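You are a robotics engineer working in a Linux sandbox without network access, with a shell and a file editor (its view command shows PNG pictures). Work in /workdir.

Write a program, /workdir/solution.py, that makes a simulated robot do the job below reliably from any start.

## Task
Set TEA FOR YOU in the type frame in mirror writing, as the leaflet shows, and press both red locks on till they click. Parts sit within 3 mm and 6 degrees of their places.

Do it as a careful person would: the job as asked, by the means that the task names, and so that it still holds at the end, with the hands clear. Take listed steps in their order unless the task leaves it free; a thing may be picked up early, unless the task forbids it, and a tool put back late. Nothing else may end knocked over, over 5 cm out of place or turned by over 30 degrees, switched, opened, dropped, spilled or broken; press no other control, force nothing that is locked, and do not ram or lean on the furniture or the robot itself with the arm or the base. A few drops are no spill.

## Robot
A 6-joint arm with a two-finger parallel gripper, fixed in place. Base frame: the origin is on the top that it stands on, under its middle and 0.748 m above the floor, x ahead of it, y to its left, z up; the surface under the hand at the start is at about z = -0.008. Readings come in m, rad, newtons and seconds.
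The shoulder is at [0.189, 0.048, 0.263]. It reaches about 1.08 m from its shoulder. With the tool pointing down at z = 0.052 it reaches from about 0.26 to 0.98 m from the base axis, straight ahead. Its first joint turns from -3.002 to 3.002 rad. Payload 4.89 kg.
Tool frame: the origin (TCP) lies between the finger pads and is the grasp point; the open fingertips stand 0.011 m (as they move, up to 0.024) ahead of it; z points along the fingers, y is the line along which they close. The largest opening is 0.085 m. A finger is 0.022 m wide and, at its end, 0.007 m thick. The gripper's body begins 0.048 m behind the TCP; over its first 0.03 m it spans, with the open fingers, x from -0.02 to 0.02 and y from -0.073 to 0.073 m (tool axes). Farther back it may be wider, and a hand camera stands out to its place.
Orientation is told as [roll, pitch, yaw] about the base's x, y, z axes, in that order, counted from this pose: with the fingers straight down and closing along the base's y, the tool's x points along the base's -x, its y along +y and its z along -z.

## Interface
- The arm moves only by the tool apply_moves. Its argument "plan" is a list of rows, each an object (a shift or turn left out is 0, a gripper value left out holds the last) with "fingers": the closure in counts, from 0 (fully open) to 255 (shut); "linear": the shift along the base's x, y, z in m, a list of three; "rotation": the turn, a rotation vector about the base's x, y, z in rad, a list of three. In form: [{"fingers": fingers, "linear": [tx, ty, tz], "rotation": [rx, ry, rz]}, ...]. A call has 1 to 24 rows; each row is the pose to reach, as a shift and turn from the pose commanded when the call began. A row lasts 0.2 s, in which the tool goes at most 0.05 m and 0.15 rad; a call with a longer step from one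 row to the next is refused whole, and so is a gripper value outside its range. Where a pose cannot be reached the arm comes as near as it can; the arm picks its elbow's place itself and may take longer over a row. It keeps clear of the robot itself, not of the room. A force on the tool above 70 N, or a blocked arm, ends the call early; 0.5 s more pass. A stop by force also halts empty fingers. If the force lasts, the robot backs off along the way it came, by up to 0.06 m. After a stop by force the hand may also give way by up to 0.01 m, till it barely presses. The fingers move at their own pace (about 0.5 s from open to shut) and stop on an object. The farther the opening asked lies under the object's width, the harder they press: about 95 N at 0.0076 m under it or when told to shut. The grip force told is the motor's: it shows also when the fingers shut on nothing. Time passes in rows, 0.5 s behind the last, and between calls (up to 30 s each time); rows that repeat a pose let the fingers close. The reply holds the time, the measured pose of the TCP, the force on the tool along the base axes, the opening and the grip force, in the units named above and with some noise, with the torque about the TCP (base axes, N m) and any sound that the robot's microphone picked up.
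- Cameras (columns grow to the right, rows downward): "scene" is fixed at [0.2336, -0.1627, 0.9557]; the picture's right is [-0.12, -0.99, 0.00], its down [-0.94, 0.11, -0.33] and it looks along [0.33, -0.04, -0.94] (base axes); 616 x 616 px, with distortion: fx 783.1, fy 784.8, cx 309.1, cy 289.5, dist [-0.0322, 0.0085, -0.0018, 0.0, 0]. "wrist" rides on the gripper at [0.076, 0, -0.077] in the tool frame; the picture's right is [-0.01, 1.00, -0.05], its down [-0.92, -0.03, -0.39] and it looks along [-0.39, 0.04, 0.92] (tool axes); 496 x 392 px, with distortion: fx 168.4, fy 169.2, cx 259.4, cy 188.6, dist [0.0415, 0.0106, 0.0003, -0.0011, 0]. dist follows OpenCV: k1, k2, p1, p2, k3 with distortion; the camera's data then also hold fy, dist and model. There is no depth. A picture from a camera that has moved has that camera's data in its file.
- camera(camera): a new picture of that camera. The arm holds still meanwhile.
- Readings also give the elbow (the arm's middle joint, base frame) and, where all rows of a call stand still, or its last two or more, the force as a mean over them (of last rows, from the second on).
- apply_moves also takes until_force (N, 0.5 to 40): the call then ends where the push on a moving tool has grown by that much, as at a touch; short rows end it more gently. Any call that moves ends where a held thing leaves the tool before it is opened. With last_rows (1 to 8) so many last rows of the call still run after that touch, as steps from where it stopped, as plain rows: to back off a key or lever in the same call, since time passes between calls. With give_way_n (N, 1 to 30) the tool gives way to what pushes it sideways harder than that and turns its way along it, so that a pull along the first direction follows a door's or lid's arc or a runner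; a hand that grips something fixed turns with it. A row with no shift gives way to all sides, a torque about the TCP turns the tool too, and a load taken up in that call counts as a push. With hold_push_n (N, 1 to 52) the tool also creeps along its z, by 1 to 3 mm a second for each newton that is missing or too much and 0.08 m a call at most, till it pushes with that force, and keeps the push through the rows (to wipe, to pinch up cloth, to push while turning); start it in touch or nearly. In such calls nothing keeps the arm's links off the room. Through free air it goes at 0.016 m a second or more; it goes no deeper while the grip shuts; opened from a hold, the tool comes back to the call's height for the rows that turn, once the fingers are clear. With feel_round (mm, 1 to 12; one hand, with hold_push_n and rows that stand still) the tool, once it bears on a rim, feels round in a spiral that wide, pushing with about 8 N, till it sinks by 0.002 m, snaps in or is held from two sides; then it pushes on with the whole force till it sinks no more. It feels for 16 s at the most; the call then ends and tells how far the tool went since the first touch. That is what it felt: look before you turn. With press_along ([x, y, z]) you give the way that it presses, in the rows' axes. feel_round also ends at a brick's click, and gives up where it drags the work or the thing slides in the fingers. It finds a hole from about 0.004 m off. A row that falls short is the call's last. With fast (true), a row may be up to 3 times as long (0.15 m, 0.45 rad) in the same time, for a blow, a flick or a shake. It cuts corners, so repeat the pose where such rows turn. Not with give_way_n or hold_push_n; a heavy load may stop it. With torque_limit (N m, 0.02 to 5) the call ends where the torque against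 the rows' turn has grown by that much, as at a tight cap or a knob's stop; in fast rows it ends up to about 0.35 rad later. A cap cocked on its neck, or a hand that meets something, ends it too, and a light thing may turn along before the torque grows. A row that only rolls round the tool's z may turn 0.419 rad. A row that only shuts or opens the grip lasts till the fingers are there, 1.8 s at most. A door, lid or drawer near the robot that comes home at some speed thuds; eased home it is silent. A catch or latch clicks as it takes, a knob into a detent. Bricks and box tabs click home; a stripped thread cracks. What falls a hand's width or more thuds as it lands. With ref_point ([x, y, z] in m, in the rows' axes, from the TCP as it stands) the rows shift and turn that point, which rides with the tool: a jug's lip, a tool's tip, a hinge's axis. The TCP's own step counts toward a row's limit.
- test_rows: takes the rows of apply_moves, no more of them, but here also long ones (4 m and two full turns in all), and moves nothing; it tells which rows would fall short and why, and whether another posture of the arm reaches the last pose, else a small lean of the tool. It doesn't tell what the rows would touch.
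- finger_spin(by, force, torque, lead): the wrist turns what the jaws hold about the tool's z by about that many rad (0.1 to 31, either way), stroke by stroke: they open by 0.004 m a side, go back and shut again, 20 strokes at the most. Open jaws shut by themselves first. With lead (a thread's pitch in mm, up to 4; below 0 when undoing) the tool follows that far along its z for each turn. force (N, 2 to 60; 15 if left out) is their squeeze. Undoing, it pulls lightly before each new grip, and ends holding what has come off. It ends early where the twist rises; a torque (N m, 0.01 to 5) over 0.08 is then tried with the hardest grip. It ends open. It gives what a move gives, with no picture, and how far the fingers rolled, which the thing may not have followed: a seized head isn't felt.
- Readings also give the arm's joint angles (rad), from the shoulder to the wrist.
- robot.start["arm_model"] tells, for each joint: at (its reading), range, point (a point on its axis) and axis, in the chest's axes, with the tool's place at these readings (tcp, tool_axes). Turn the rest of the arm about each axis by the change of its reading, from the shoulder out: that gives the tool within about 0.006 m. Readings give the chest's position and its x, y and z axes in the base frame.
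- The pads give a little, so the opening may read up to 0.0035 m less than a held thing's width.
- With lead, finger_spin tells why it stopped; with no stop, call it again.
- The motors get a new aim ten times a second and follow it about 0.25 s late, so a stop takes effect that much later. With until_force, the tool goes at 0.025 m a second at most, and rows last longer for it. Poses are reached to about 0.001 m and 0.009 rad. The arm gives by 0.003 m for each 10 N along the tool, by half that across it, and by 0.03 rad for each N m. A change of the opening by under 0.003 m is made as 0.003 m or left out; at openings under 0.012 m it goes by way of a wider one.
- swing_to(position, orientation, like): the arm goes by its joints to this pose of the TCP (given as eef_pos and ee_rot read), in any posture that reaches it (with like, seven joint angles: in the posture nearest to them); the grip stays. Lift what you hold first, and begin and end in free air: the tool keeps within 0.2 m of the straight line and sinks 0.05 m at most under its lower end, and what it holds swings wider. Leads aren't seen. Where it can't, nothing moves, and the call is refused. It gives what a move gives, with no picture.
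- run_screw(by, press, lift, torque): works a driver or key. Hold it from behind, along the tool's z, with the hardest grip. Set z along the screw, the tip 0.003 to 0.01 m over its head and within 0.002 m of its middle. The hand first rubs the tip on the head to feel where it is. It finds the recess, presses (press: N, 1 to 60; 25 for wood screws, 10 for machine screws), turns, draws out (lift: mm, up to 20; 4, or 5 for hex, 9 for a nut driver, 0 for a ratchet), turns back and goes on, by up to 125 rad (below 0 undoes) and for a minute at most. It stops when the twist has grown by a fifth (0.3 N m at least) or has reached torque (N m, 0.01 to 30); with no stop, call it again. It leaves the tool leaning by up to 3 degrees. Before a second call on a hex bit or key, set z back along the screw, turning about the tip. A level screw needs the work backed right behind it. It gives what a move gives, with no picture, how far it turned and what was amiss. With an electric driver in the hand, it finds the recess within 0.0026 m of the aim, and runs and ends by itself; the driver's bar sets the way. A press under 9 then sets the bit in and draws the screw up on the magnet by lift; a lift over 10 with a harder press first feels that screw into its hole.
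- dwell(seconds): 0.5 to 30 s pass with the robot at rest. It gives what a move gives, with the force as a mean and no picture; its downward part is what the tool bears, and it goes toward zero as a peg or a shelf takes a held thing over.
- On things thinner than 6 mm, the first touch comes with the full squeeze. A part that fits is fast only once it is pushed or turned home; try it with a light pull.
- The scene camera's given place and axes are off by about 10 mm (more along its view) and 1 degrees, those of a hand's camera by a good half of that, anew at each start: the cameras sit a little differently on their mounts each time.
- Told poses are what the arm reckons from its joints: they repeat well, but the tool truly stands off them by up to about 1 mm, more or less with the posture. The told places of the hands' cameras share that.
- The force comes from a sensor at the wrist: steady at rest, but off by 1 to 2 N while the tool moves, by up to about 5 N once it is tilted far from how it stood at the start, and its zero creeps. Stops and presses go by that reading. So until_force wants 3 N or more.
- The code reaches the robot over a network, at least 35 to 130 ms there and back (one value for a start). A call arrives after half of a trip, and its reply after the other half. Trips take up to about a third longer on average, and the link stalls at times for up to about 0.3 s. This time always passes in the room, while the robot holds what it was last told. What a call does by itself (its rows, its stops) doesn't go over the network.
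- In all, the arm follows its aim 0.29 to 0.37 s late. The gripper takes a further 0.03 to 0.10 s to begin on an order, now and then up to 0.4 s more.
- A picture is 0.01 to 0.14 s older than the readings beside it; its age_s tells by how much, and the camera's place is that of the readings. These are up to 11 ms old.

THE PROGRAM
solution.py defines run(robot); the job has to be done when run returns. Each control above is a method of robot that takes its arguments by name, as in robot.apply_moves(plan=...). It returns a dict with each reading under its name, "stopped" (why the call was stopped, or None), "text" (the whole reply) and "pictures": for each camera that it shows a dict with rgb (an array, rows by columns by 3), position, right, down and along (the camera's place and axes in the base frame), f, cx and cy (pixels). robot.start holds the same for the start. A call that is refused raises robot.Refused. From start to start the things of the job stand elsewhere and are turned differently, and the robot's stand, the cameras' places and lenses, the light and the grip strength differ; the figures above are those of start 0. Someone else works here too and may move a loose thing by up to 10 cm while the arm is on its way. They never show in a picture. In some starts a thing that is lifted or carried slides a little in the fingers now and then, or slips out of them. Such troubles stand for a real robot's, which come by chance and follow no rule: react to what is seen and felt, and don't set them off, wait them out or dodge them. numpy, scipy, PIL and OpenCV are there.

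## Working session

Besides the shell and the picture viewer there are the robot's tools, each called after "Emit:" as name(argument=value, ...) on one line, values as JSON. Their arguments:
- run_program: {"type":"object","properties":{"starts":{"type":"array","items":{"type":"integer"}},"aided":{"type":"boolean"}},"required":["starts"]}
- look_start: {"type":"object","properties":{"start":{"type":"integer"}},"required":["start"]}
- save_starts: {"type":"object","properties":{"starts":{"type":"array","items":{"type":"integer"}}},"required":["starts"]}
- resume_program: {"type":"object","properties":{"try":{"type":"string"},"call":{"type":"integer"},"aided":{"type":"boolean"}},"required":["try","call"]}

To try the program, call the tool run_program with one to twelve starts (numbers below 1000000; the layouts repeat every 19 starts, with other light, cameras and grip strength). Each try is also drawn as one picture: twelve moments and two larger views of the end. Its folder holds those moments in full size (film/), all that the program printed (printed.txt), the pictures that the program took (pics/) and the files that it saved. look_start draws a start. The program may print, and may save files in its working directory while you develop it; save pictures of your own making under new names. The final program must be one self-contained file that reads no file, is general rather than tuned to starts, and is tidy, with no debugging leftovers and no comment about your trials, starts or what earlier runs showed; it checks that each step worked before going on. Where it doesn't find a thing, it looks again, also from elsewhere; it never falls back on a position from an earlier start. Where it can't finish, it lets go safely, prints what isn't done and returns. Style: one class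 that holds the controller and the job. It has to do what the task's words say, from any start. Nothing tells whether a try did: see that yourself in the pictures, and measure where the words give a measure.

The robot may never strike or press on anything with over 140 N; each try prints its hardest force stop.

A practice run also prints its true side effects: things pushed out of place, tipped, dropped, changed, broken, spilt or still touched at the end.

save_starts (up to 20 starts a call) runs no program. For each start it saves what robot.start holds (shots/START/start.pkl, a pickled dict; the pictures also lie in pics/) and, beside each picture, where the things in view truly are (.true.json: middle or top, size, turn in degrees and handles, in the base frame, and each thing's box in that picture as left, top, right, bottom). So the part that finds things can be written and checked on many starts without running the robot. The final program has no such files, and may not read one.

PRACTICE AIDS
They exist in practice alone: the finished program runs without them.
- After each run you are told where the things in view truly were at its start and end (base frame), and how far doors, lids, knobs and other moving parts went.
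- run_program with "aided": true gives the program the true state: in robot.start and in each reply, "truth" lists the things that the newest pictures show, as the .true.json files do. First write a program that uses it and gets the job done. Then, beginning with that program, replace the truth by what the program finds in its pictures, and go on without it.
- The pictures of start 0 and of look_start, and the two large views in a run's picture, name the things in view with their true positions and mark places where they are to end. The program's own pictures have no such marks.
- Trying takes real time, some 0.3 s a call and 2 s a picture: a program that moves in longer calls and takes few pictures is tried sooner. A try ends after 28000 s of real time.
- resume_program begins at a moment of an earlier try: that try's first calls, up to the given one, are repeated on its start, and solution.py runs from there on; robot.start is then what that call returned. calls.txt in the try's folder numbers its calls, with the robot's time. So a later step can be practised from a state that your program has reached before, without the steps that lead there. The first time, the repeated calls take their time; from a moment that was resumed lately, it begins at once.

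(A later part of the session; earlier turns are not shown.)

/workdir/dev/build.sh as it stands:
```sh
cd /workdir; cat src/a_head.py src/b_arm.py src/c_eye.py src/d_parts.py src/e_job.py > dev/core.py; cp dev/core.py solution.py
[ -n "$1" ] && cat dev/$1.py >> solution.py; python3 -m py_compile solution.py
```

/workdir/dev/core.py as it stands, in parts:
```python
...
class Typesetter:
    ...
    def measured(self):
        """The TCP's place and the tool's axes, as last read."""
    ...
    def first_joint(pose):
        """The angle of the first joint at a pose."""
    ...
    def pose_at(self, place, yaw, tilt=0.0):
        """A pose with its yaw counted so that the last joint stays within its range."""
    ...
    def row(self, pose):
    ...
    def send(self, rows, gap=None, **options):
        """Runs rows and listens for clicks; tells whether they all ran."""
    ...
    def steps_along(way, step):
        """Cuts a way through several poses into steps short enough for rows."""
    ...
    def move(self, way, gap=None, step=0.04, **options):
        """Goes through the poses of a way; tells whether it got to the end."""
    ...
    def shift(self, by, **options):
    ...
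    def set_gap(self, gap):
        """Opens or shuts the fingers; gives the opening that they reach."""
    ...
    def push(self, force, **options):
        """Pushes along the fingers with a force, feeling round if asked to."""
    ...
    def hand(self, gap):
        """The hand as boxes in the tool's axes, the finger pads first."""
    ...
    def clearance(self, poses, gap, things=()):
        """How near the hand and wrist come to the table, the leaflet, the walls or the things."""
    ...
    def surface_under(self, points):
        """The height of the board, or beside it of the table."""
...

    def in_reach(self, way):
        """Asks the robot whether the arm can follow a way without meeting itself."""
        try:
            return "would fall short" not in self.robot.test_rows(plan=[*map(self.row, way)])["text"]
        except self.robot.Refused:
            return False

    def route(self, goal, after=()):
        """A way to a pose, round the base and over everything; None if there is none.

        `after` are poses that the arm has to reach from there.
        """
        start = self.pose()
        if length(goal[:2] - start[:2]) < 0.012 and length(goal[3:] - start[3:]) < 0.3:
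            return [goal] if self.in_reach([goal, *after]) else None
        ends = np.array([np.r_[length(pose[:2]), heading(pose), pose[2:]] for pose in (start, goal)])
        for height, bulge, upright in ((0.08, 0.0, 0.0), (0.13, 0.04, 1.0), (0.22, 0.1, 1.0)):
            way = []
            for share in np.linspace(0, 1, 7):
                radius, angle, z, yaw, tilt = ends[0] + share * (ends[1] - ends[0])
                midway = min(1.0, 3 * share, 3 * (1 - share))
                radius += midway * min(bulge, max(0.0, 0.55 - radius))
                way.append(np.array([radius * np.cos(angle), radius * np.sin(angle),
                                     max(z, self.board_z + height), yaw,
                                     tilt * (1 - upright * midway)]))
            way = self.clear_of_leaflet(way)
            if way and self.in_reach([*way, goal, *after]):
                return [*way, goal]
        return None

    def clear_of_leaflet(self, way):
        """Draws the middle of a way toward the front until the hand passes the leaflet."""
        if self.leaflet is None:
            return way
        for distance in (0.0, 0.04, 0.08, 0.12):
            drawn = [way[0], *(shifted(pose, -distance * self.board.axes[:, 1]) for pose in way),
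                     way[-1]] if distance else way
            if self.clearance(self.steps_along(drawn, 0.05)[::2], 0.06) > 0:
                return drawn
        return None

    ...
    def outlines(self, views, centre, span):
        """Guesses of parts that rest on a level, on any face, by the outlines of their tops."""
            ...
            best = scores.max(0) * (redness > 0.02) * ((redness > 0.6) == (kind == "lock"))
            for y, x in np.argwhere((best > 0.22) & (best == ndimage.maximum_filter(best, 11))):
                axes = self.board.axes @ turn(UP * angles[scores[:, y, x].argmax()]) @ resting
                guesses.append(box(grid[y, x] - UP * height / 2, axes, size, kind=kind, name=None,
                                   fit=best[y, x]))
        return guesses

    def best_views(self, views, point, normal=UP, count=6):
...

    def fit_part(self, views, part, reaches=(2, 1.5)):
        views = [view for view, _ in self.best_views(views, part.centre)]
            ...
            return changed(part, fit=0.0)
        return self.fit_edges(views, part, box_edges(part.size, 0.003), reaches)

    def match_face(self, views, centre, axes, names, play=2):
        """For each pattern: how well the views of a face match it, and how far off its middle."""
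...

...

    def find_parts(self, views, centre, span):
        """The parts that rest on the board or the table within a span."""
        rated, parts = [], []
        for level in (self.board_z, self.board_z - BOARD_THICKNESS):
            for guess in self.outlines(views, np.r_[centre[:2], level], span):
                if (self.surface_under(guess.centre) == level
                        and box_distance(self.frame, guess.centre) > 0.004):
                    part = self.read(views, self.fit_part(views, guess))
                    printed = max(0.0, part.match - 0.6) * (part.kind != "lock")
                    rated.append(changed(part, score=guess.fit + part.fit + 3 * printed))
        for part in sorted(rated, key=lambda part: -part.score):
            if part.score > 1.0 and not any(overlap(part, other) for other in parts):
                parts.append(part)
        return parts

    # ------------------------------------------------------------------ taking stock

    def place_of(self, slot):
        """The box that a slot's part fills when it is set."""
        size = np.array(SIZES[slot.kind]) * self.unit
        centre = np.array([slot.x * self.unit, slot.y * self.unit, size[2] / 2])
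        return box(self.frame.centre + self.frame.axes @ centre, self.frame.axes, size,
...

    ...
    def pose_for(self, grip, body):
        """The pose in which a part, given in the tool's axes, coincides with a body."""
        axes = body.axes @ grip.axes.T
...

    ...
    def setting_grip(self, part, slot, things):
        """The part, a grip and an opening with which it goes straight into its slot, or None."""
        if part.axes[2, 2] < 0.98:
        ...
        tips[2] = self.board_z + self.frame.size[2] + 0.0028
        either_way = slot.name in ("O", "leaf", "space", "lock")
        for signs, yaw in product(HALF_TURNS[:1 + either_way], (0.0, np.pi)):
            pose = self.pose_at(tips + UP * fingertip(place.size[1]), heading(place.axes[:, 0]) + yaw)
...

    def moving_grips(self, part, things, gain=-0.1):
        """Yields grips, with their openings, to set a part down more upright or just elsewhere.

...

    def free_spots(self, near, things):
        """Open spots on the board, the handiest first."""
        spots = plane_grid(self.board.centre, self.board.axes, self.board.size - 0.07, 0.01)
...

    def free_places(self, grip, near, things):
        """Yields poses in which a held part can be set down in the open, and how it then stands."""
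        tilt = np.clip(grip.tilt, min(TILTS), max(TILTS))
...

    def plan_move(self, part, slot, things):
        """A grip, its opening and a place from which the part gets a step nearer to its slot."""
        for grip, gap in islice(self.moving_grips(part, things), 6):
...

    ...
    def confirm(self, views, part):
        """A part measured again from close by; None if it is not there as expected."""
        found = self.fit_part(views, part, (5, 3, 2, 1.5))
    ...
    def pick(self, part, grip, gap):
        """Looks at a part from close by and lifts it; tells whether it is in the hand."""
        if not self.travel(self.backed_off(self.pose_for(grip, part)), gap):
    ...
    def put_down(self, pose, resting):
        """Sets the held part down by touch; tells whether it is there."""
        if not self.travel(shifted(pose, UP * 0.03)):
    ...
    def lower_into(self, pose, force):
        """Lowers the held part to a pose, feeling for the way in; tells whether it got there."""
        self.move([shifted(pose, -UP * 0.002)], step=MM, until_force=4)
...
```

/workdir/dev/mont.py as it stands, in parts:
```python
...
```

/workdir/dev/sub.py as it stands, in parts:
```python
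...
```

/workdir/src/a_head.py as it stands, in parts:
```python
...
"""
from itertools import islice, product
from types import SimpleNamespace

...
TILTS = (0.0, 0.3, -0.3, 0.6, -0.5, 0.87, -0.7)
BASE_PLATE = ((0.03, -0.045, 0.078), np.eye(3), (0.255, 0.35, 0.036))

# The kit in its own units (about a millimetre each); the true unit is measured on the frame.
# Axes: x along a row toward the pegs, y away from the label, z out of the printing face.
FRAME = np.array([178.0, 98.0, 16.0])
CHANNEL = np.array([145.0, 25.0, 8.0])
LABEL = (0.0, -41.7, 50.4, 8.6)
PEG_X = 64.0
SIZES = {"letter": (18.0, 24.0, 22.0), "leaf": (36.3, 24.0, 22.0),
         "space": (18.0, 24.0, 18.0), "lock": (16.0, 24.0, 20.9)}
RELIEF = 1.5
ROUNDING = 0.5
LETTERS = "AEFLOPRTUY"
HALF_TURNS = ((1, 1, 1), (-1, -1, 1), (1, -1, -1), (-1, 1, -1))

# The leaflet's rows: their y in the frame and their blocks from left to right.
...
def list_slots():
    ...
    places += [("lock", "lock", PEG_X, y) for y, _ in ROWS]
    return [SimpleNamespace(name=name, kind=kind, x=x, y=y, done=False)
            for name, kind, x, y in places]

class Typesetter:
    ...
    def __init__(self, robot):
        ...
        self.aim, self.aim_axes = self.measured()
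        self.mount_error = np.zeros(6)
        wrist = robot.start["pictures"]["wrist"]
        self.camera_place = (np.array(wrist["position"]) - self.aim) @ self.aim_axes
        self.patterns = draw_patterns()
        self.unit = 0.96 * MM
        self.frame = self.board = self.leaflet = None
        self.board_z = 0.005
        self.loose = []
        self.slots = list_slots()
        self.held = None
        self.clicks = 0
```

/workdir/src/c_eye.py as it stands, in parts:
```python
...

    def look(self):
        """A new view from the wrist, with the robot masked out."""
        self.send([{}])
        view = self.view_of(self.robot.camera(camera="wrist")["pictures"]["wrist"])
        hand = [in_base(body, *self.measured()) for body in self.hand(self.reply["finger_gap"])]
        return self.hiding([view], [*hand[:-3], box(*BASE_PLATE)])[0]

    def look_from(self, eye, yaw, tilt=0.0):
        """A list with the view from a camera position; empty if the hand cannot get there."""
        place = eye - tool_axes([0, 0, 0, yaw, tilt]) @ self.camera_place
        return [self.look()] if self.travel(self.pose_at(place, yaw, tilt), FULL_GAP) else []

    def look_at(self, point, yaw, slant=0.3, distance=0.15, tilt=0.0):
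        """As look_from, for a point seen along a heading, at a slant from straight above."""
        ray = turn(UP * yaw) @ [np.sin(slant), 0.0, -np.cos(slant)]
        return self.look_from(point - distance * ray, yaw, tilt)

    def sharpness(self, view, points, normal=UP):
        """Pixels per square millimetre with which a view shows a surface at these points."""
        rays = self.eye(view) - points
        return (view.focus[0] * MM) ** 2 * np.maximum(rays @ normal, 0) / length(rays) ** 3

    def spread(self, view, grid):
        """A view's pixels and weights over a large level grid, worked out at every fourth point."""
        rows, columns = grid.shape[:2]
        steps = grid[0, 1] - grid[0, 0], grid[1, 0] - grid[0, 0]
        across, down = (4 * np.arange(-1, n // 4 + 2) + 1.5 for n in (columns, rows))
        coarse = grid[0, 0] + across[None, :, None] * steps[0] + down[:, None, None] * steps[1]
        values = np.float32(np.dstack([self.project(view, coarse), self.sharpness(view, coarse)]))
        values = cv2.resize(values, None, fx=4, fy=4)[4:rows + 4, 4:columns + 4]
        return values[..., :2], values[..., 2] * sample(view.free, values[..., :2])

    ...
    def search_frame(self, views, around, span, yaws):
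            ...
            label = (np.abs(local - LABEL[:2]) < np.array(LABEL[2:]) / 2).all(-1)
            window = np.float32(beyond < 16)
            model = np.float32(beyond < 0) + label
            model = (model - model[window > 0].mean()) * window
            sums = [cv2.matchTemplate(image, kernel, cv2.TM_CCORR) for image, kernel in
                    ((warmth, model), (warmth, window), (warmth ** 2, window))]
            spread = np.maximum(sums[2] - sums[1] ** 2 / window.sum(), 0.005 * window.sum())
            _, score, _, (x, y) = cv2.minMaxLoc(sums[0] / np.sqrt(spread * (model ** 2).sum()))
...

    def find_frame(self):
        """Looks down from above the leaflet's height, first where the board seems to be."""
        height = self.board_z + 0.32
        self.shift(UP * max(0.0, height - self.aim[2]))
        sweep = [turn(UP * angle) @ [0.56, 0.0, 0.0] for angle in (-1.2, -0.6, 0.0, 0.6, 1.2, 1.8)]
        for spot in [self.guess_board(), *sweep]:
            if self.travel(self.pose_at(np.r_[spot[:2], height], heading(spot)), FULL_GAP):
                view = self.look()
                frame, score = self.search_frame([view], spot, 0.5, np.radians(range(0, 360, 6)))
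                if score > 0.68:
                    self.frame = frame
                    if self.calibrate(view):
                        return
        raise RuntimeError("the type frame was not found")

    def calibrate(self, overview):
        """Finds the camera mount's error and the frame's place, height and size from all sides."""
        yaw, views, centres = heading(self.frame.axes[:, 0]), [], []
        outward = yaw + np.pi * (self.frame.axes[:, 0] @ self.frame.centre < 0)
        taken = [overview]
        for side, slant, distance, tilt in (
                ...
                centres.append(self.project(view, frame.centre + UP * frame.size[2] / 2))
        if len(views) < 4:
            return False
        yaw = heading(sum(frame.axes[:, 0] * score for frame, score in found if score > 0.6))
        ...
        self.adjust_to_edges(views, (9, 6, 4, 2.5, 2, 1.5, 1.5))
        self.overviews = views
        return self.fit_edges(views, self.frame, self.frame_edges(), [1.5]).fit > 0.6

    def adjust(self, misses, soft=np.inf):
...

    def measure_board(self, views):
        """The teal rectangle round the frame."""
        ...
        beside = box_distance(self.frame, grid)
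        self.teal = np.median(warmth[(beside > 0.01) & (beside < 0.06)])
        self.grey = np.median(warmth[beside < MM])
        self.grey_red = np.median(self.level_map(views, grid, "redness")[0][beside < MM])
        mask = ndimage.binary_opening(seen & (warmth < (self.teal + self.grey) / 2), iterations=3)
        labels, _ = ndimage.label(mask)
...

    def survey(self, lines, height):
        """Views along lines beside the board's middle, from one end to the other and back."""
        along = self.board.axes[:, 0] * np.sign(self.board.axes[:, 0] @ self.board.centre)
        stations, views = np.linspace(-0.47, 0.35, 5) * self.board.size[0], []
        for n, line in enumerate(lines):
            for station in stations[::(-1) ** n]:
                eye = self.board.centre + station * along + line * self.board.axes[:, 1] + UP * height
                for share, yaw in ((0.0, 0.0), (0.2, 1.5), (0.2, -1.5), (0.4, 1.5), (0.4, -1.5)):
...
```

```bash
cd /workdir && cp -r src dev/src_v1 && cat > /tmp/ed.py <<'E'
import sys; sys.path.insert(0,'dev')
from sub import *
sub('a','''from itertools import islice, product
''','''from collections import Counter
from itertools import islice, product
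''',
'''BASE_PLATE = ((0.03, -0.045, 0.078), np.eye(3), (0.255, 0.35, 0.036))
''','''BASE_PLATE = ((0.03, -0.045, 0.078), np.eye(3), (0.255, 0.35, 0.036))
CAMERA_POLE_HEADING = -1.35

# Ways through the air: least height, bulge away from the base, share of the tilt taken out.
ROUTES = ((0.08, 0.0, 0.0), (0.13, 0.04, 1.0), (0.22, 0.1, 1.0))
# Close looks: slant from straight above, distance, tilt of the hand, turn from the side asked for.
LOOKS = ((0.75, 0.15, -0.3, 0.0), (0.6, 0.16, 0.0, 0.0), (0.6, 0.16, 0.0, 0.5),
         (0.6, 0.16, 0.0, -0.5), (0.55, 0.23, 0.0, 0.0))
# Surveys: how far behind the board's middle the camera passes.
SURVEYS = ((0.06, -0.16), (0.12, -0.07, -0.27))
# Grips, the surest first: depth under the part's top, shift across the fingers.
HOLDS = ((0.014, 0.0), (0.01, 0.0), (0.01, 0.007), (0.01, -0.007), (0.007, 0.0),
         (0.007, 0.007), (0.007, -0.007), (0.005, 0.0), (0.005, 0.007), (0.005, -0.007))
''',
'''SimpleNamespace(name=name, kind=kind, x=x, y=y, done=False)
            for name''','''SimpleNamespace(name=name, kind=kind, x=x, y=y, filled=False, fast=kind != "lock",
                            steps=0, setbacks=0)
            for name''',
'''        self.mount_error = np.zeros(6)
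        wrist''','''        wrist''',
'''        self.unit = 0.96 * MM
        self.frame = self.board = self.leaflet = None
        self.board_z = 0.005
        self.loose = []
''','''        self.mount_error, self.unit, self.board_z = np.zeros(6), 0.96 * MM, 0.005
        self.frame = self.board = self.leaflet = None
        self.grey = self.grey_red = 0.0
        self.loose, self.kit = [], Counter()
''')
between('b','    def in_reach',None,'''    def in_reach(self, way):
        """Asks the robot whether the arm can follow a way without meeting itself."""
        poses = self.steps_along([self.pose(), *way], 0.03)
        picked = np.linspace(len(poses) - 1, 0, min(24, len(poses))).round().astype(int)[::-1]
        try:
            answer = self.robot.test_rows(plan=[self.row(poses[n]) for n in picked])
        except self.robot.Refused:
            return False
        return "would fall short" not in answer["text"]

    def route(self, goal, after=(), styles=ROUTES):
        """A way to a pose, round the base and over everything; None if there is none.

        `after` are poses that the arm has to reach from there.
        """
        start = self.pose()
        if length(goal[:2] - start[:2]) < 0.012 and length(goal[3:] - start[3:]) < 0.3:
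            return [goal] if self.in_reach([goal, *after]) else None
        ends = np.array([np.r_[length(pose[:2]), heading(pose), pose[2:]] for pose in (start, goal)])
        higher_end = min(ends[:, 2].max(), self.board_z + 0.13)
        for height, bulge, upright in styles:
            way = []
            for share in np.linspace(0, 1, 7):
                radius, angle, z, yaw, tilt = ends[0] + share * (ends[1] - ends[0])
                midway = min(1.0, 3 * share, 3 * (1 - share))
                radius += midway * min(bulge, max(0.0, 0.55 - radius))
                way.append(np.array([radius * np.cos(angle), radius * np.sin(angle),
                                     max(z, higher_end, self.board_z + height), yaw,
                                     tilt * (1 - upright * midway)]))
            way = self.clear_of_leaflet(way)
            if way and self.in_reach([*way, goal, *after]):
                return [*way, goal]
        return None

    def clear_of_leaflet(self, way):
        """Draws the middle of a way toward the front until the hand passes the leaflet."""
        if self.leaflet is None:
            return way
        needed = min(0.0, self.clearance([way[0], way[-1]], 0.06) - MM)
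        for distance in (0.0, 0.04, 0.08, 0.12):
            drawn = [way[0], *(shifted(pose, -distance * self.board.axes[:, 1]) for pose in way),
                     way[-1]] if distance else way
            if self.clearance(self.steps_along(drawn, 0.05)[::2], 0.06) > needed:
                return drawn
        return None

    def travel(self, goal, gap=None):
        """Goes to a pose in free air, by a higher way where a lower one falls short."""
        if self.clearance([goal], gap or self.reply["finger_gap"], self.obstacles()) <= 0:
            return False
        for lowest in range(len(ROUTES)):
            way = self.route(goal, styles=ROUTES[lowest:])
            if way and self.move(way, gap):
                return True
            if not way or self.reply["stopped"]:
                break
        return False

''')
between('c','    def look(self)','    def sharpness','''    def look(self):
        """A new view from the wrist, with the robot and what it holds masked out."""
        self.send([{}])
        view = self.view_of(self.robot.camera(camera="wrist")["pictures"]["wrist"])
        in_sight = self.hand(self.reply["finger_gap"])[:-3]
        if self.held:
            in_sight.append(changed(self.held, size=self.held.size + 0.004))
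        bodies = [in_base(body, *self.measured()) for body in in_sight]
        return self.hiding([view], [*bodies, box(*BASE_PLATE)])[0]

    def look_from(self, eye, yaw, tilt=0.0):
        """A list with the view from a camera position; empty if the hand cannot get there."""
        pose = self.pose_at(eye - tool_axes([0, 0, 0, yaw, tilt]) @ self.camera_place, yaw, tilt)
        return [self.look()] if self.travel(pose, None if self.held else FULL_GAP) else []

    def look_at(self, point, yaw, slant, distance, tilt):
        """As look_from, for a point seen along a heading, at a slant from straight above."""
        eye = point - distance * turn(UP * yaw) @ [np.sin(slant), 0.0, -np.cos(slant)]
        hidden = box_distance(box(*BASE_PLATE), np.linspace(eye, point, 30)).min() < 0.01
        return [] if hidden else self.look_from(eye, yaw, tilt)

    def look_round(self, point, yaw, sides=(0, 1, 2, 3)):
        """Close views of a point along a heading and quarter turns from it, as far as can be had."""
        views = []
        for side in sorted(yaw + np.pi / 2 * np.array(sides),
                           key=lambda side: wrap(side - heading(point))):
            tries = (self.look_at(point, side + aside, *look) for *look, aside in LOOKS)
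            views += next(filter(None, tries), [])
        return views

''')
sub('c','''            window = np.float32(beyond < 16)
            model = np.float32(beyond < 0) + label
''','''            window = np.float32(beyond < 16)
            model = np.float32(beyond < 0) + label
            for slot in self.slots:
                beside = np.abs(local - (slot.x, slot.y)) - np.array(SIZES[slot.kind][:2]) / 2
                model += slot.filled and (beside < 0).all(-1)
''',
'''        self.teal = np.median(''','''        teal = np.median(''','(self.teal + self.grey)','(teal + self.grey)')
between('c','    def find_frame','    def calibrate','''    def find_frame(self):
        """Looks for the frame, first where the board seems to be; gives the views that show it."""
        height, first_guess = self.board_z + 0.32, (self.mount_error, self.unit, self.board_z)
        self.shift(UP * max(0.0, height - self.aim[2]))
        sweep = [turn(UP * angle) @ [0.56, 0.0, 0.0] for angle in (-1.2, -0.6, 0.0, 0.6, 1.2, 1.8)]
        for spot in [self.guess_board(), *sweep] * 2:
            self.mount_error, self.unit, self.board_z = first_guess
            if self.travel(self.pose_at(np.r_[spot[:2], height], heading(spot)), FULL_GAP):
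                view = self.look()
                self.frame, score = self.search_frame([view], spot, 0.5,
                                                      np.radians(range(0, 360, 6)))
                views = self.calibrate(view) if score > 0.68 else []
                if views:
                    return views
            self.shift(UP * max(0.0, height - self.aim[2]))
        raise RuntimeError("the type frame was not found")

''')
sub('c','''        """Finds the camera mount's error and the frame's place, height and size from all sides."""''',
'''        """Finds the camera mount's error and the frame's place, height and size from all sides.

        Gives the views used, or none if they do not agree.
        """''',
'''        if len(views) < 4:
            return False''','''        if len(views) < 4:
            return []''',
'''        self.overviews = views
        return self.fit_edges(views, self.frame, self.frame_edges(), [1.5]).fit > 0.6
''','''        agreed = self.fit_edges(views, self.frame, self.frame_edges(), [1.5]).fit > 0.6
        return views if agreed else []
''',
'''    def measure_board(self''','''    def fit_frame(self, views, guess):
        """The frame as the views show it near a guess; its fit counts the short edges apart."""
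        views, edges = self.hiding(views, self.set_parts(guess)), self.frame_edges()
        rough = self.fit_edges(views, guess, edges, (12, 6, 4), by_warmth=True)
        fits = [self.fit_edges(views, changed(start, centre=start.centre + by * start.axes[:, 0]),
                               edges, (2.5, 1.5, 1.5))
                for start, by in product((guess, rough), (0.0, -0.002, 0.002))]
        best = max(fits, key=lambda frame: frame.fit)
        short = self.fit_edges(views, best, edges[edges[:, 1, 1] != 0], [1.5], freedom=np.eye(6)[5:])
        return changed(best, fit=min(best.fit, short.fit))

    def follow_frame(self, views):
        """Finds the frame again in views from above, also if it has been moved."""
        found, _ = self.search_frame(views, self.frame.centre, 0.26, np.radians(range(0, 360, 5)))
        fits = [self.fit_frame(views, guess) for guess in (self.frame, found) if found]
        self.frame = max([changed(self.frame, fit=0.4), *fits], key=lambda frame: frame.fit)

    def measure_board(self''',
'''    def survey(self, lines, height):''','''    def survey(self, lines):''',
'''        stations, views = np.linspace(-0.47, 0.35, 5) * self.board.size[0], []
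''','''        stations = np.linspace(-0.47, 0.35, 3 + len(lines)) * self.board.size[0]
        stations, views = stations * (0.5 + len(lines) / 4), []
''','line * self.board.axes[:, 1] + UP * height','line * self.board.axes[:, 1] + UP * 0.21')

sub('d','''            for y, x in np.argwhere((best > 0.22) & (best == ndimage.maximum_filter(best, 11))):
                axes = self.board.axes @ turn(UP * angles[scores[:, y, x].argmax()]) @ resting
                guesses.append(box(grid[y, x] - UP * height / 2, axes, size, kind=kind, name=None,
                                   fit=best[y, x]))
''','''            twins = (0, 12) if 0 < abs(width - depth) < 0.0035 else (0,)
            for y, x in np.argwhere((best > 0.22) & (best == ndimage.maximum_filter(best, 11))):
                for n in scores[:, y, x].argmax() - np.array(twins):
                    guesses.append(box(grid[y, x] - UP * height / 2,
                                       self.board.axes @ turn(UP * angles[n]) @ resting, size,
                                       kind=kind, name=None, fit=scores[n, y, x]))
''',
'''    def fit_part(self, views, part, reaches=(2, 1.5)):''','''    def fit_part(self, views, part, reaches=(2, 1.5), freedom=ON_THE_LEVEL):''',
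'''        return self.fit_edges(views, part, box_edges(part.size, 0.003), reaches)
''','''        edges = box_edges(part.size - ROUNDING * self.unit, 0.003)
        return self.fit_edges(views, part, edges, reaches, freedom=freedom)
''')
between('d','    def match_face','    def find_parts','''    def match_face(self, views, part, names, play=2):
        """How well each pattern matches the face of a part along its z; middling if unseen."""
        relief = 0.0 if part.kind == "lock" else 0.7 * RELIEF * self.unit
        centre, weights = part.centre + part.axes[:, 2] * (part.size[2] / 2 + relief), 0.002
        sums = dict.fromkeys(names, weights * (0.4 if part.kind == "lock" else 0.55))
        window, step = np.pad(np.ones_like(self.patterns[names[0]]), 2 * play), self.unit / 2
        grid = plane_grid(centre, part.axes, (np.array(window.shape[::-1]) - 1) * step, step)
        for view, sharpness in self.best_views(views, centre, part.axes[:, 2], 4):
            pixels = self.project(view, grid)
            free = sample(view.free, pixels)
            if (free * window).sum() < 0.85 * window.sum():
                continue
            ink = detail(sample(view.dark, pixels), free * window) * free
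            weights += sharpness ** 2
            for name in names:
                pattern = self.patterns[name]
                depth = cv2.matchTemplate(ink, pattern, cv2.TM_CCORR) / (pattern ** 2).sum()
                scores = cv2.matchTemplate(ink, pattern, cv2.TM_CCOEFF_NORMED)
                sums[name] += sharpness ** 2 * (scores * np.clip(depth / 0.2, 0, 1)).max()
        return {name: total / weights for name, total in sums.items()}

    def read(self, views, part):
        """Names a part by its pattern and sets its axes the right way round."""
        if part.kind == "space":
            ways = [part.axes * signs @ turn([0, angle, 0])
                    for signs, angle in product(HALF_TURNS, (0.0, np.pi / 2))]
            return changed(part, axes=max(ways, key=lambda axes: axes[2, 2]), name="space", match=0)
        names = LETTERS if part.kind == "letter" else [part.kind]
        score, name, signs = max(
            (score, name, signs) for signs in HALF_TURNS for name, score in
            self.match_face(views, changed(part, axes=part.axes * signs), names).items())
        if part.kind == "lock":
            return changed(part, axes=part.axes * signs * (1, -1, -1), name=name, match=score)
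        return changed(part, axes=part.axes * signs, name=name if score > 0.7 else None, match=score)

''')
between('d','    def find_parts',None,'''    def find_parts(self, views, centre, span):
        """The parts that rest flat on the board or the table within a span."""
        rated, parts = [], []
        under_leaflet = box(self.leaflet.centre, self.board.axes, (LEAFLET_WIDTH, 0.16, 1.0))
        for level in (self.board_z, self.board_z - BOARD_THICKNESS):
            for guess in self.outlines(views, np.r_[centre[:2], level], span):
                if (self.surface_under(guess.centre) == level
                        and box_distance(self.frame, guess.centre) > 0.004
                        and box_distance(under_leaflet, guess.centre) > 0):
                    part = self.read(views, self.fit_part(views, guess))
                    printed = max(0.0, part.match - 0.6) * (part.kind != "lock")
                    rated.append(changed(part, score=guess.fit + part.fit + 3 * printed))
        for part in sorted(rated, key=lambda part: -part.score):
            if part.score > 1.15 and not any(overlap(part, other) for other in parts):
                parts.append(part)
        return parts

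    def find_tumbled(self, views, around, span, kind):
        return None

''')
E
python3 /tmp/ed.py
cat > src/e_job.py <<'E'
    # ------------------------------------------------------------------ taking stock

    def place_of(self, slot, frame=None):
        """The box that a slot's part fills when it is set."""
        frame, size = frame or self.frame, np.array(SIZES[slot.kind]) * self.unit
        centre = np.array([slot.x * self.unit, slot.y * self.unit, size[2] / 2])
        return box(frame.centre + frame.axes @ centre, frame.axes, size,
                   kind=slot.kind, name=slot.name)

    def set_parts(self, frame=None):
        return [self.place_of(slot, frame) for slot in self.slots if slot.filled]

    def obstacles(self, apart_from=None):
        things = [self.frame, *self.set_parts(), *self.loose]
        return [thing for thing in things if thing and thing is not apart_from]

    def sits(self, views, slot):
        """Whether the views show a slot's part in its place."""
        return True

    def check_slots(self, views, slots):
        """Counts a slot as empty again unless these views, or closer ones, show its part."""
        for slot in slots:
            if slot.filled and not self.sits(views, slot):
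                closer = self.look_round(self.place_of(slot).centre, heading(self.frame.axes[:, 0]))
                slot.filled = self.sits(closer, slot)

    def take_stock(self, views, lines):
        """Lists the loose parts by the views of a survey; gives the kinds that have gone missing."""
        self.follow_frame(views)
        self.check_slots(views, self.slots)
        middle = self.board.centre + (np.mean(lines) - 0.01) * self.board.axes[:, 1]
        span = self.board.size[0] + 0.13 * len(lines), np.ptp(lines) + 0.27
        self.loose = self.find_parts(self.hiding(views, self.set_parts()), middle, span)
        present = Counter(part.kind for part in self.loose + self.set_parts())
        self.kit |= present
        return list((self.kit - present).elements())

    def seek_fallen(self, kinds, spot):
        """Looks for parts that do not rest flat in the open: round a spot, then on the frame."""
        along = self.frame.axes[:, 0]
        for point in (spot, self.frame.centre - 0.05 * along, self.frame.centre + 0.05 * along):
            point = np.r_[point[:2], self.board_z + 0.02]
            views = self.look_round(point, heading(along)) if kinds else []
            for kind in list(kinds):
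                part = self.find_tumbled(views, point, 0.14, kind)
                if part:
                    self.loose.append(part)
                    kinds.remove(kind)

    def forget(self, part):
        self.loose = [other for other in self.loose if other is not part]

    @staticmethod
    def known(part):
        """Whether it is clear what a part is and which way round it lies."""
        if part.kind == "lock":
            return part.match > 0.6 or part.axes[2, 2] > 0.98
        return part.kind == "space" or part.match > 0.78

    def inspect(self, part):
        """Looks at a part from close by, first at the faces that may bear its pattern."""
        views, found = [], None
        for sides in ((0, 2), (1, 3)):
            views += self.look_round(part.centre, heading(part.axes[:, 2]), sides)
            found = next((other for other in self.find_parts(views, part.centre, (0.08, 0.08))
                          if length(other.centre - part.centre) < 0.01), None)
            if found and self.known(found):
                break
        self.forget(part)
        if found is None or found.fit < 0.6:
            found = self.find_tumbled(views, part.centre, 0.03, part.kind) or found
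        self.loose += [found] if found else []
        return found

    def choose(self, slot):
        """A loose part for a slot: one that is read as such, else one that cannot be read yet."""
        def rank(part):
            return not self.known(part), -round(part.axes[2, 2]), length(part.centre - self.aim)

        for part in sorted((part for part in self.loose if part.kind == slot.kind), key=rank):
            part = part if self.known(part) else self.inspect(part)
            if part and part.name == slot.name:
                return part
        unread = [part for part in self.loose if part.kind == slot.kind and not self.known(part)]
        return min(unread, key=lambda part: length(part.centre - self.last_handled), default=None)

    # ------------------------------------------------------------------ planning

    def pose_for(self, grip, body):
        """The pose in which a part, given in the tool's axes, coincides with a body."""
        axes = body.axes @ grip.axes.T
        yaw, tilt = heading(axes[:, 1]) - np.pi / 2, np.arctan2(axes[2, 0], -axes[2, 2])
        return self.pose_at(body.centre - tool_axes([0, 0, 0, yaw, tilt]) @ grip.centre, yaw, tilt)

    @staticmethod
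    def backed_off(pose, distance=0.042):
        return shifted(pose, -distance * tool_axes(pose)[:, 2])

    def reachable(self, pose):
        return self.route(self.backed_off(pose), [pose]) is not None

    def opening_for(self, grip, part, things):
        """An opening with which the hand has room for this grip on a part; None if it has not."""
        pose = self.pose_for(grip, part)
        way = [self.backed_off(pose, distance) for distance in (0.0, 0.02, 0.042)]
        width = extent(in_tool(part, pose[:3], tool_axes(pose)))[1]
        if self.clearance([pose], extent(grip)[1], things) > 0.001:
            for gap in width + np.array([0.016, 0.008, 0.005]):
                if self.clearance(way, gap, things) > 0.0015:
                    return gap
        return None

    def slot_poses(self, slot, tip_z, gap):
        """Both poses with the fingers across a slot's row, clear of the neighbour on its left."""
        place = self.place_of(slot)
        aside = max(0.0, (FINGER_WIDTH - place.size[0]) / 2 + 0.0015)
        point = np.r_[(place.centre + aside * place.axes[:, 0])[:2], tip_z + fingertip(gap)]
        return [self.pose_at(point, heading(place.axes[:, 0]) + yaw) for yaw in (0.0, np.pi)]

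    def setting_grip(self, part, slot, things):
        """The part, a grip and an opening with which it goes straight into its slot, or None."""
        if part.axes[2, 2] < 0.98:
            return None
        place, options = self.place_of(slot), []
        poses = self.slot_poses(slot, self.board_z + self.frame.size[2] + 0.0028, place.size[1])
        either_way = slot.name in ("O", "leaf", "space", "lock")
        for signs, pose in product(HALF_TURNS[:1 + either_way], poses):
            grip = in_tool(changed(place, tilt=0.0, match=1.0), pose[:3], tool_axes(pose))
            turned = changed(part, axes=part.axes * signs)
            twist = max(abs(p[3] - self.first_joint(p)) for p in (pose, self.pose_for(grip, turned)))
            options.append((twist, turned, grip, pose))
        for _, turned, grip, pose in sorted(options, key=lambda option: option[0]):
            gap = self.opening_for(grip, turned, things)
            if gap and self.reachable(self.pose_for(grip, turned)) and self.reachable(pose):
                return turned, grip, gap
        return None

    @staticmethod
    def turnings(part, gain):
        """Ways to take a part and set it down more upright by `gain` at least, the best first.

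        Each tells the tool's axes, the part as it then lies between the fingers, and the hand's
        tilt and the part's height at both ends. The part's own `tilt` would set it down level.
        """
        ways, faces = [], np.vstack([np.eye(3), -np.eye(3)])
        for up, across, tilt in product(faces, faces, TILTS):
            closing = part.axes @ across
            if up @ across or abs(closing[2]) > 0.6 or up[2] - round(part.axes[2, 2]) < gain:
                continue
            axes = tool_axes([0, 0, 0, heading(closing) - np.pi / 2, tilt])
            gripped = turn(np.arcsin(closing[2]) * np.cross(UP, axes[:, 1])) @ part.axes
            top = gripped @ up @ axes
            level = np.arctan2(top[0], -top[2])
            last_tilt = np.clip(level, min(TILTS), max(TILTS))
            if abs(level - last_tilt) < 0.28:
                effort = abs(tilt - 0.1) + abs(last_tilt) + 5 * abs(level - last_tilt)
                ways.append((effort - 5 * up[2] + 25 * abs(closing[2]), axes,
                             changed(part, axes=gripped, tilt=level), np.array([tilt, last_tilt]),
                             np.array([extent(part)[2], np.abs(up) @ part.size])))
        return [way[1:] for way in sorted(ways, key=lambda way: way[0])]

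    def moving_grips(self, part, things, gain=0):
        """Yields grips, with their openings, to set a part down more upright or just elsewhere."""
        ways = dict(enumerate(self.turnings(part, gain)))
        for depth, aside in HOLDS:
            for n, (axes, gripped, tilts, heights) in list(ways.items()):
                if (depth, aside) != HOLDS[0] and np.abs(tilts).sum() > 0.95:
                    continue
                corner = (FINGER_WIDTH / 2 + abs(aside)) * np.abs(np.sin(tilts))
                back = max(heights[0] / 2 - depth, *(corner + 0.002 - heights / 2) / np.cos(tilts))
                back += fingertip(np.abs(axes[:, 1] @ gripped.axes) @ part.size)
                grip = in_tool(gripped, part.centre + axes @ (aside, 0.0, -back), axes)
                gap = self.opening_for(grip, part, things)
                if gap:
                    del ways[n]
                    if self.reachable(self.pose_for(grip, part)):
                        yield grip, gap

    def free_spots(self, near, things):
        """Open spots on the board, the handiest first."""
        spots = plane_grid(self.board.centre, self.board.axes, self.board.size - 0.07, 0.01)
        spots = spots.reshape(-1, 3)
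        room = np.min([box_distance(thing, spots) for thing in things], 0)
        costs = (length(spots - near) + length(spots - self.frame.centre) / 2
                 + 12 * np.maximum(0.07 - room, 0) + 4 * np.maximum(0.45 - length(spots), 0)
                 + 3 * np.maximum(0.13 - box_distance(self.leaflet, spots), 0)
                 + 2 * np.maximum(CAMERA_POLE_HEADING - heading(spots.T), 0))
        chosen = []
        for spot in spots[room > 0.035][np.argsort(costs[room > 0.035])]:
            if all(length(spot - other) > 0.06 for other in chosen):
                chosen.append(spot)
        return chosen

    def free_places(self, grip, near, things):
        """Yields poses in which a held part can be set down in the open, and how it then stands."""
        tilt = np.clip(grip.tilt, min(TILTS), max(TILTS))
        for spot, twist in product(self.free_spots(near, things)[:6],
                                   (0.0, 0.8, -0.8, 1.6, -1.6, 2.4, -2.4)):
            yaw = heading(spot) + twist
            resting = in_base(grip, spot, tool_axes([0, 0, 0, yaw, grip.tilt]))
            resting.centre = spot + UP * extent(resting)[2] / 2
            touching = in_base(grip, spot, tool_axes([0, 0, 0, yaw, tilt]))
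            touching.centre = spot + UP * extent(touching)[2] / 2
            pose = self.pose_for(grip, touching)
            if self.opening_for(grip, touching, things) and self.reachable(pose):
                yield pose, resting

    def plan_move(self, part, slot):
        """A grip, its opening and a place from which the part gets a step nearer to its slot."""
        things, plans = self.obstacles(apart_from=part), []
        for grip, gap in islice(self.moving_grips(part, things), 8):
            for pose, resting in islice(self.free_places(grip, part.centre, things), 10):
                plans.append((grip, gap, pose, resting))
                if (self.setting_grip(resting, slot, things)
                        or next(self.moving_grips(resting, things, gain=1), None)):
                    return plans[-1]
        return plans[slot.steps % len(plans)] if plans else None

    # ------------------------------------------------------------------ handling

    def confirm(self, views, part):
        """A part measured again from close by; None if it is not there as expected."""
        found = self.fit_part(views, part, (5, 3, 2, 1.5))
        if found.fit < 0.45:
            return None
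        if part.axes[2, 2] > 0.98:
            read = self.read(views, found)
            turned = read.axes[:, 0] @ part.axes[:, 0] < 0 and part.name not in EITHER_WAY
            if read.name != part.name or read.axes[2, 2] < 0 or turned:
                return None
        return found

    def holding(self):
        if self.held and abs(self.reply["finger_gap"] - extent(self.held)[1]) > 0.004:
            self.held = None
        return self.held is not None

    def pick(self, part, grip, gap):
        """Looks at a part from close by and lifts it; tells whether it is in the hand."""
        if not self.travel(self.backed_off(self.pose_for(grip, part)), gap):
            return False
        found = self.confirm([self.look()], part)
        if found is None:
            found = self.confirm(self.look_round(part.centre, self.pose()[3]), part)
            if found is None or not self.travel(self.backed_off(self.pose_for(grip, found)), gap):
                return False
        pose = self.pose_for(grip, found)
        self.move([self.backed_off(pose, 0.025)])
        if self.move([pose], step=0.004, until_force=6):
            self.set_gap(extent(grip)[1] - 0.007)
            self.held = changed(grip, centre=in_tool(found, *self.measured()).centre * (1, 0, 1))
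            if not self.holding():
                self.set_gap(gap)
        self.move([shifted(self.pose(), UP * 0.003), shifted(self.pose(), UP * 0.01),
                   self.backed_off(pose)])
        return self.holding()

    def let_go(self, spare):
        self.set_gap(self.reply["finger_gap"] + spare)
        self.held, self.last_handled = None, self.aim
        self.move([self.backed_off(self.pose())])

    def put_down(self, pose, resting):
        """Sets the held part down by touch; tells whether it is there."""
        if not self.travel(shifted(pose, UP * 0.03)):
            return False
        if self.move([shifted(pose, UP * 0.003)], step=0.004, until_force=5):
            self.move([shifted(pose, -UP * 0.003)], step=MM, until_force=4)
        if not self.holding() or self.aim[2] > pose[2] + 0.011:
            return False
        self.let_go(0.016)
        self.loose.append(resting)
        return True

    def relocate(self, part, slot):
        """Takes a part into the open, more upright if it can; None if there is no grip on it."""
        plan = self.plan_move(part, slot)
        if plan is None:
            return None
        grip, gap, pose, resting = plan
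        if not self.pick(part, grip, gap):
            return False
        self.forget(part)
        return self.put_down(pose, resting)

    def lay_aside(self):
        """Frees the hand: it rises, and what it holds is set down in the open."""
        self.shift(UP * 0.04)
        if self.holding():
            for place in islice(self.free_places(self.held, self.aim, self.obstacles()), 0, 30, 7):
                if self.put_down(*place) or not self.holding():
                    return
            self.shift(UP * (self.board_z - self.aim[2]), step=0.004, until_force=4)
            self.let_go(0.007)

    def frame_views(self):
        """Views of the whole frame from both ends and from the front."""
        along = heading(self.frame.axes[:, 0])
        sides = sorted(along + np.array([0.0, 0.5, 1.0]) * np.pi,
                       key=lambda side: wrap(side - heading(self.frame.centre)))
        return [view for side in sides
                for view in self.look_at(self.frame.centre, side, 0.2, 0.19, 0.0)]

    def hover(self, pose_now, gap=None):
        """Goes over a pose at the frame and measures the frame there; gives the pose, or None."""
        for least_fit in (0.78, 0.45):
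            if not self.travel(self.backed_off(pose_now(), 0.03), gap):
                return None
            seen = self.fit_frame([self.look()], self.frame)
            if seen.fit > least_fit and length(box_points(seen) - box_points(self.frame)).max() < 0.006:
                self.frame = seen
                return pose_now()
            self.follow_frame(self.frame_views())
        return None

    def lower_into(self, pose):
        """Lowers the held part to a pose, feeling for the way in; tells whether it got there."""
        self.move([shifted(pose, -UP * 0.002)], step=MM, until_force=4)
        for width in (2, 3):
            if self.aim[2] > pose[2] + 0.0045 and self.holding():
                self.push(8, feel_round=width)
        return self.aim[2] < pose[2] + 0.0045 and self.holding()

    def insert(self, slot):
        """Sets the held part in its slot: down beside its neighbour, then along to its place."""
        pose = self.hover(lambda: self.pose_for(self.held, self.place_of(slot)))
        if pose is None or not self.holding():
            return False
        along, clicks = self.frame.axes[:, 0], self.clicks
        entry, above_rim = shifted(pose, 0.003 * along), UP * (CHANNEL[2] * self.unit + 0.004)
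        self.move([shifted(entry, UP * 0.028)])
        if not self.move([shifted(entry, above_rim)], step=0.003, until_force=4):
            return False
        if slot.kind == "lock":
            entry = pose
            self.move([shifted(entry, above_rim)], step=MM)
        if not self.lower_into(entry):
            return False
        self.shift(along * ((pose[:3] - self.measured()[0]) @ along) + UP * 0.0005, step=MM)
        self.let_go(0.007)
        slot.filled, slot.fast = True, slot.fast or self.clicks > clicks
        self.check_slots([self.look()], [slot])
        return slot.filled

    def press(self, slot):
        """Presses a seated lock down with the fingertips, harder by steps, until it clicks."""
        def on_top():
            lock = self.place_of(slot)
            poses = self.slot_poses(slot, lock.centre[2] + lock.size[2] / 2, gap)
            return min(poses, key=lambda pose: (not self.reachable(pose),
                                                abs(pose[3] - self.pose()[3])))

        gap, clicks = 0.005, self.clicks
        pose = self.hover(on_top, gap)
        if pose is None:
            return False
        if self.move([shifted(pose, UP * 0.004)], step=0.004, until_force=4):
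            self.move([shifted(pose, -UP * 0.003)], step=MM, until_force=4)
        slot.filled = bool(self.reply["stopped"]) and self.aim[2] < pose[2] + 0.004
        for force in (18, 30, 41, 52):
            if slot.filled and self.clicks == clicks:
                self.push(force)
        slot.fast = self.clicks > clicks
        self.move([shifted(self.pose(), UP * 0.01), self.backed_off(pose)], step=0.01)
        return slot.fast

    # ------------------------------------------------------------------ the job

    def advance(self, slot):
        """One step toward finishing a slot; tells whether it went as planned."""
        above_frame = changed(self.frame, size=self.frame.size + (0.01, 0.01, 1.0))
        for stray in [part for part in self.loose if box_distance(above_frame, part.centre) < 0]:
            moved = self.relocate(stray, min(self.slots, key=lambda s: (s.kind != stray.kind, s.filled)))
            if moved is not None:
                return moved
        if slot.filled:
            return self.press(slot)
        part = self.choose(slot)
        if part is None:
            return False
        setting = self.known(part) and self.setting_grip(part, slot, self.obstacles(part))
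        if not setting:
            return bool(self.relocate(part, slot))
        if not self.pick(*setting):
            return False
        self.forget(part)
        return self.insert(slot)

    def recover(self, slot):
        """After a setback: frees the hand and finds everything again."""
        self.last_handled = spot = self.aim
        self.lay_aside()
        lines = SURVEYS[slot.setbacks % len(SURVEYS)]
        slot.setbacks += 1
        self.seek_fallen(self.take_stock(self.survey(lines), lines), spot)

    @staticmethod
    def unfinished(slots):
        return [slot for slot in slots if not (slot.filled and slot.fast)]

    def finish(self, slots):
        """Works through slots in their order until a last look shows them all done."""
        while self.unfinished(slots):
            slot = self.unfinished(slots)[0]
            slot.steps += 1
            if slot.steps > 16 or slot.setbacks > 6:
                raise RuntimeError(f"no way was found to set '{slot.name}'")
            if not self.advance(slot):
                self.recover(slot)
            elif not self.unfinished(slots):
                self.check_slots(self.frame_views(), slots)

    def explore(self):
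        """Finds the frame, the board, the leaflet and the parts."""
        views = self.find_frame()
        self.measure_board(views)
        self.measure_leaflet(views)
        survey = self.survey(SURVEYS[0])
        self.adjust_to_edges(views + survey, (2.5, 2, 1.5, 1.5))
        self.measure_board(views + survey)
        self.measure_leaflet(views + survey)
        self.take_stock(views + survey, SURVEYS[0])

    def run(self):
        try:
            self.explore()
            self.finish([slot for slot in self.slots if slot.kind != "lock"])
            self.finish(self.slots)
        except (RuntimeError, self.robot.Refused) as reason:
            print(f"Stopped: {reason}.")
        finally:
            self.lay_aside()
        missing = ", ".join(slot.name for slot in self.unfinished(self.slots))
        print(f"Not done: {missing}." if missing else "The type is set and both locks have clicked.")


def run(robot):
    Typesetter(robot).run()
E
cat > /tmp/ed.py <<'E'
import sys; sys.path.insert(0,'dev')
from sub import *
sub('a','''LETTERS = "AEFLOPRTUY"
''','''LETTERS = "AEFLOPRTUY"
EITHER_WAY = ("O", "leaf", "space", "lock")
''','''        self.held = None
''','''        self.held, self.last_handled = None, self.aim
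''')
sub('e','''        either_way = slot.name in ("O", "leaf", "space", "lock")
''','','HALF_TURNS[:1 + either_way]','HALF_TURNS[:1 + (slot.name in EITHER_WAY)]')
E
python3 /tmp/ed.py; sh dev/build.sh; cat dev/e10.py; python3 - <<'E'
import sys; sys.path.insert(0,'dev')
from off import *
j,V,T,L=load('runs/015_start2'); print(j.board.size)
E
```

```text
from off import *
GG=pickle.load(open('dev/guesses.pkl','rb'))
def want(p): return {'le':p['name'].split()[1].upper(),'re':'lock','sp':'space'}[p['name'][:2]].replace('BLOCK','leaf')
for r in RUNS:
    j,V,T=ready(r); o=[]
    j.outlines=lambda v,c,s:[g for g in GG[r] if abs(j.surface_under(g.centre)-c[2])<1e-4]
    t=time.time(); P=j.find_parts(V,j.board.centre,0); t=time.time()-t
    for p in parts(T):
        near=[g for g in P if length(g.centre[:2]-p['centre'][:2])<.006]
        if not near: o.append(want(p)+' MISSING'+str(((p['centre']-j.board.centre)@j.board.axes).round(3))); continue
        g=near[0]; P=[q for q in P if q is not g]
        o.append(f"{want(p)}{'' if want(p)==g.name else '!'+str(g.name)+g.kind} {g.score:.2f}")
    print(r[5:],round(t),' | '.join(o),'FALSE',[(g.kind,round(float(g.score),2),((g.centre-j.board.centre)@j.board.axes).round(3)) for g in P])
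[0.638 0.308 0.   ]
```

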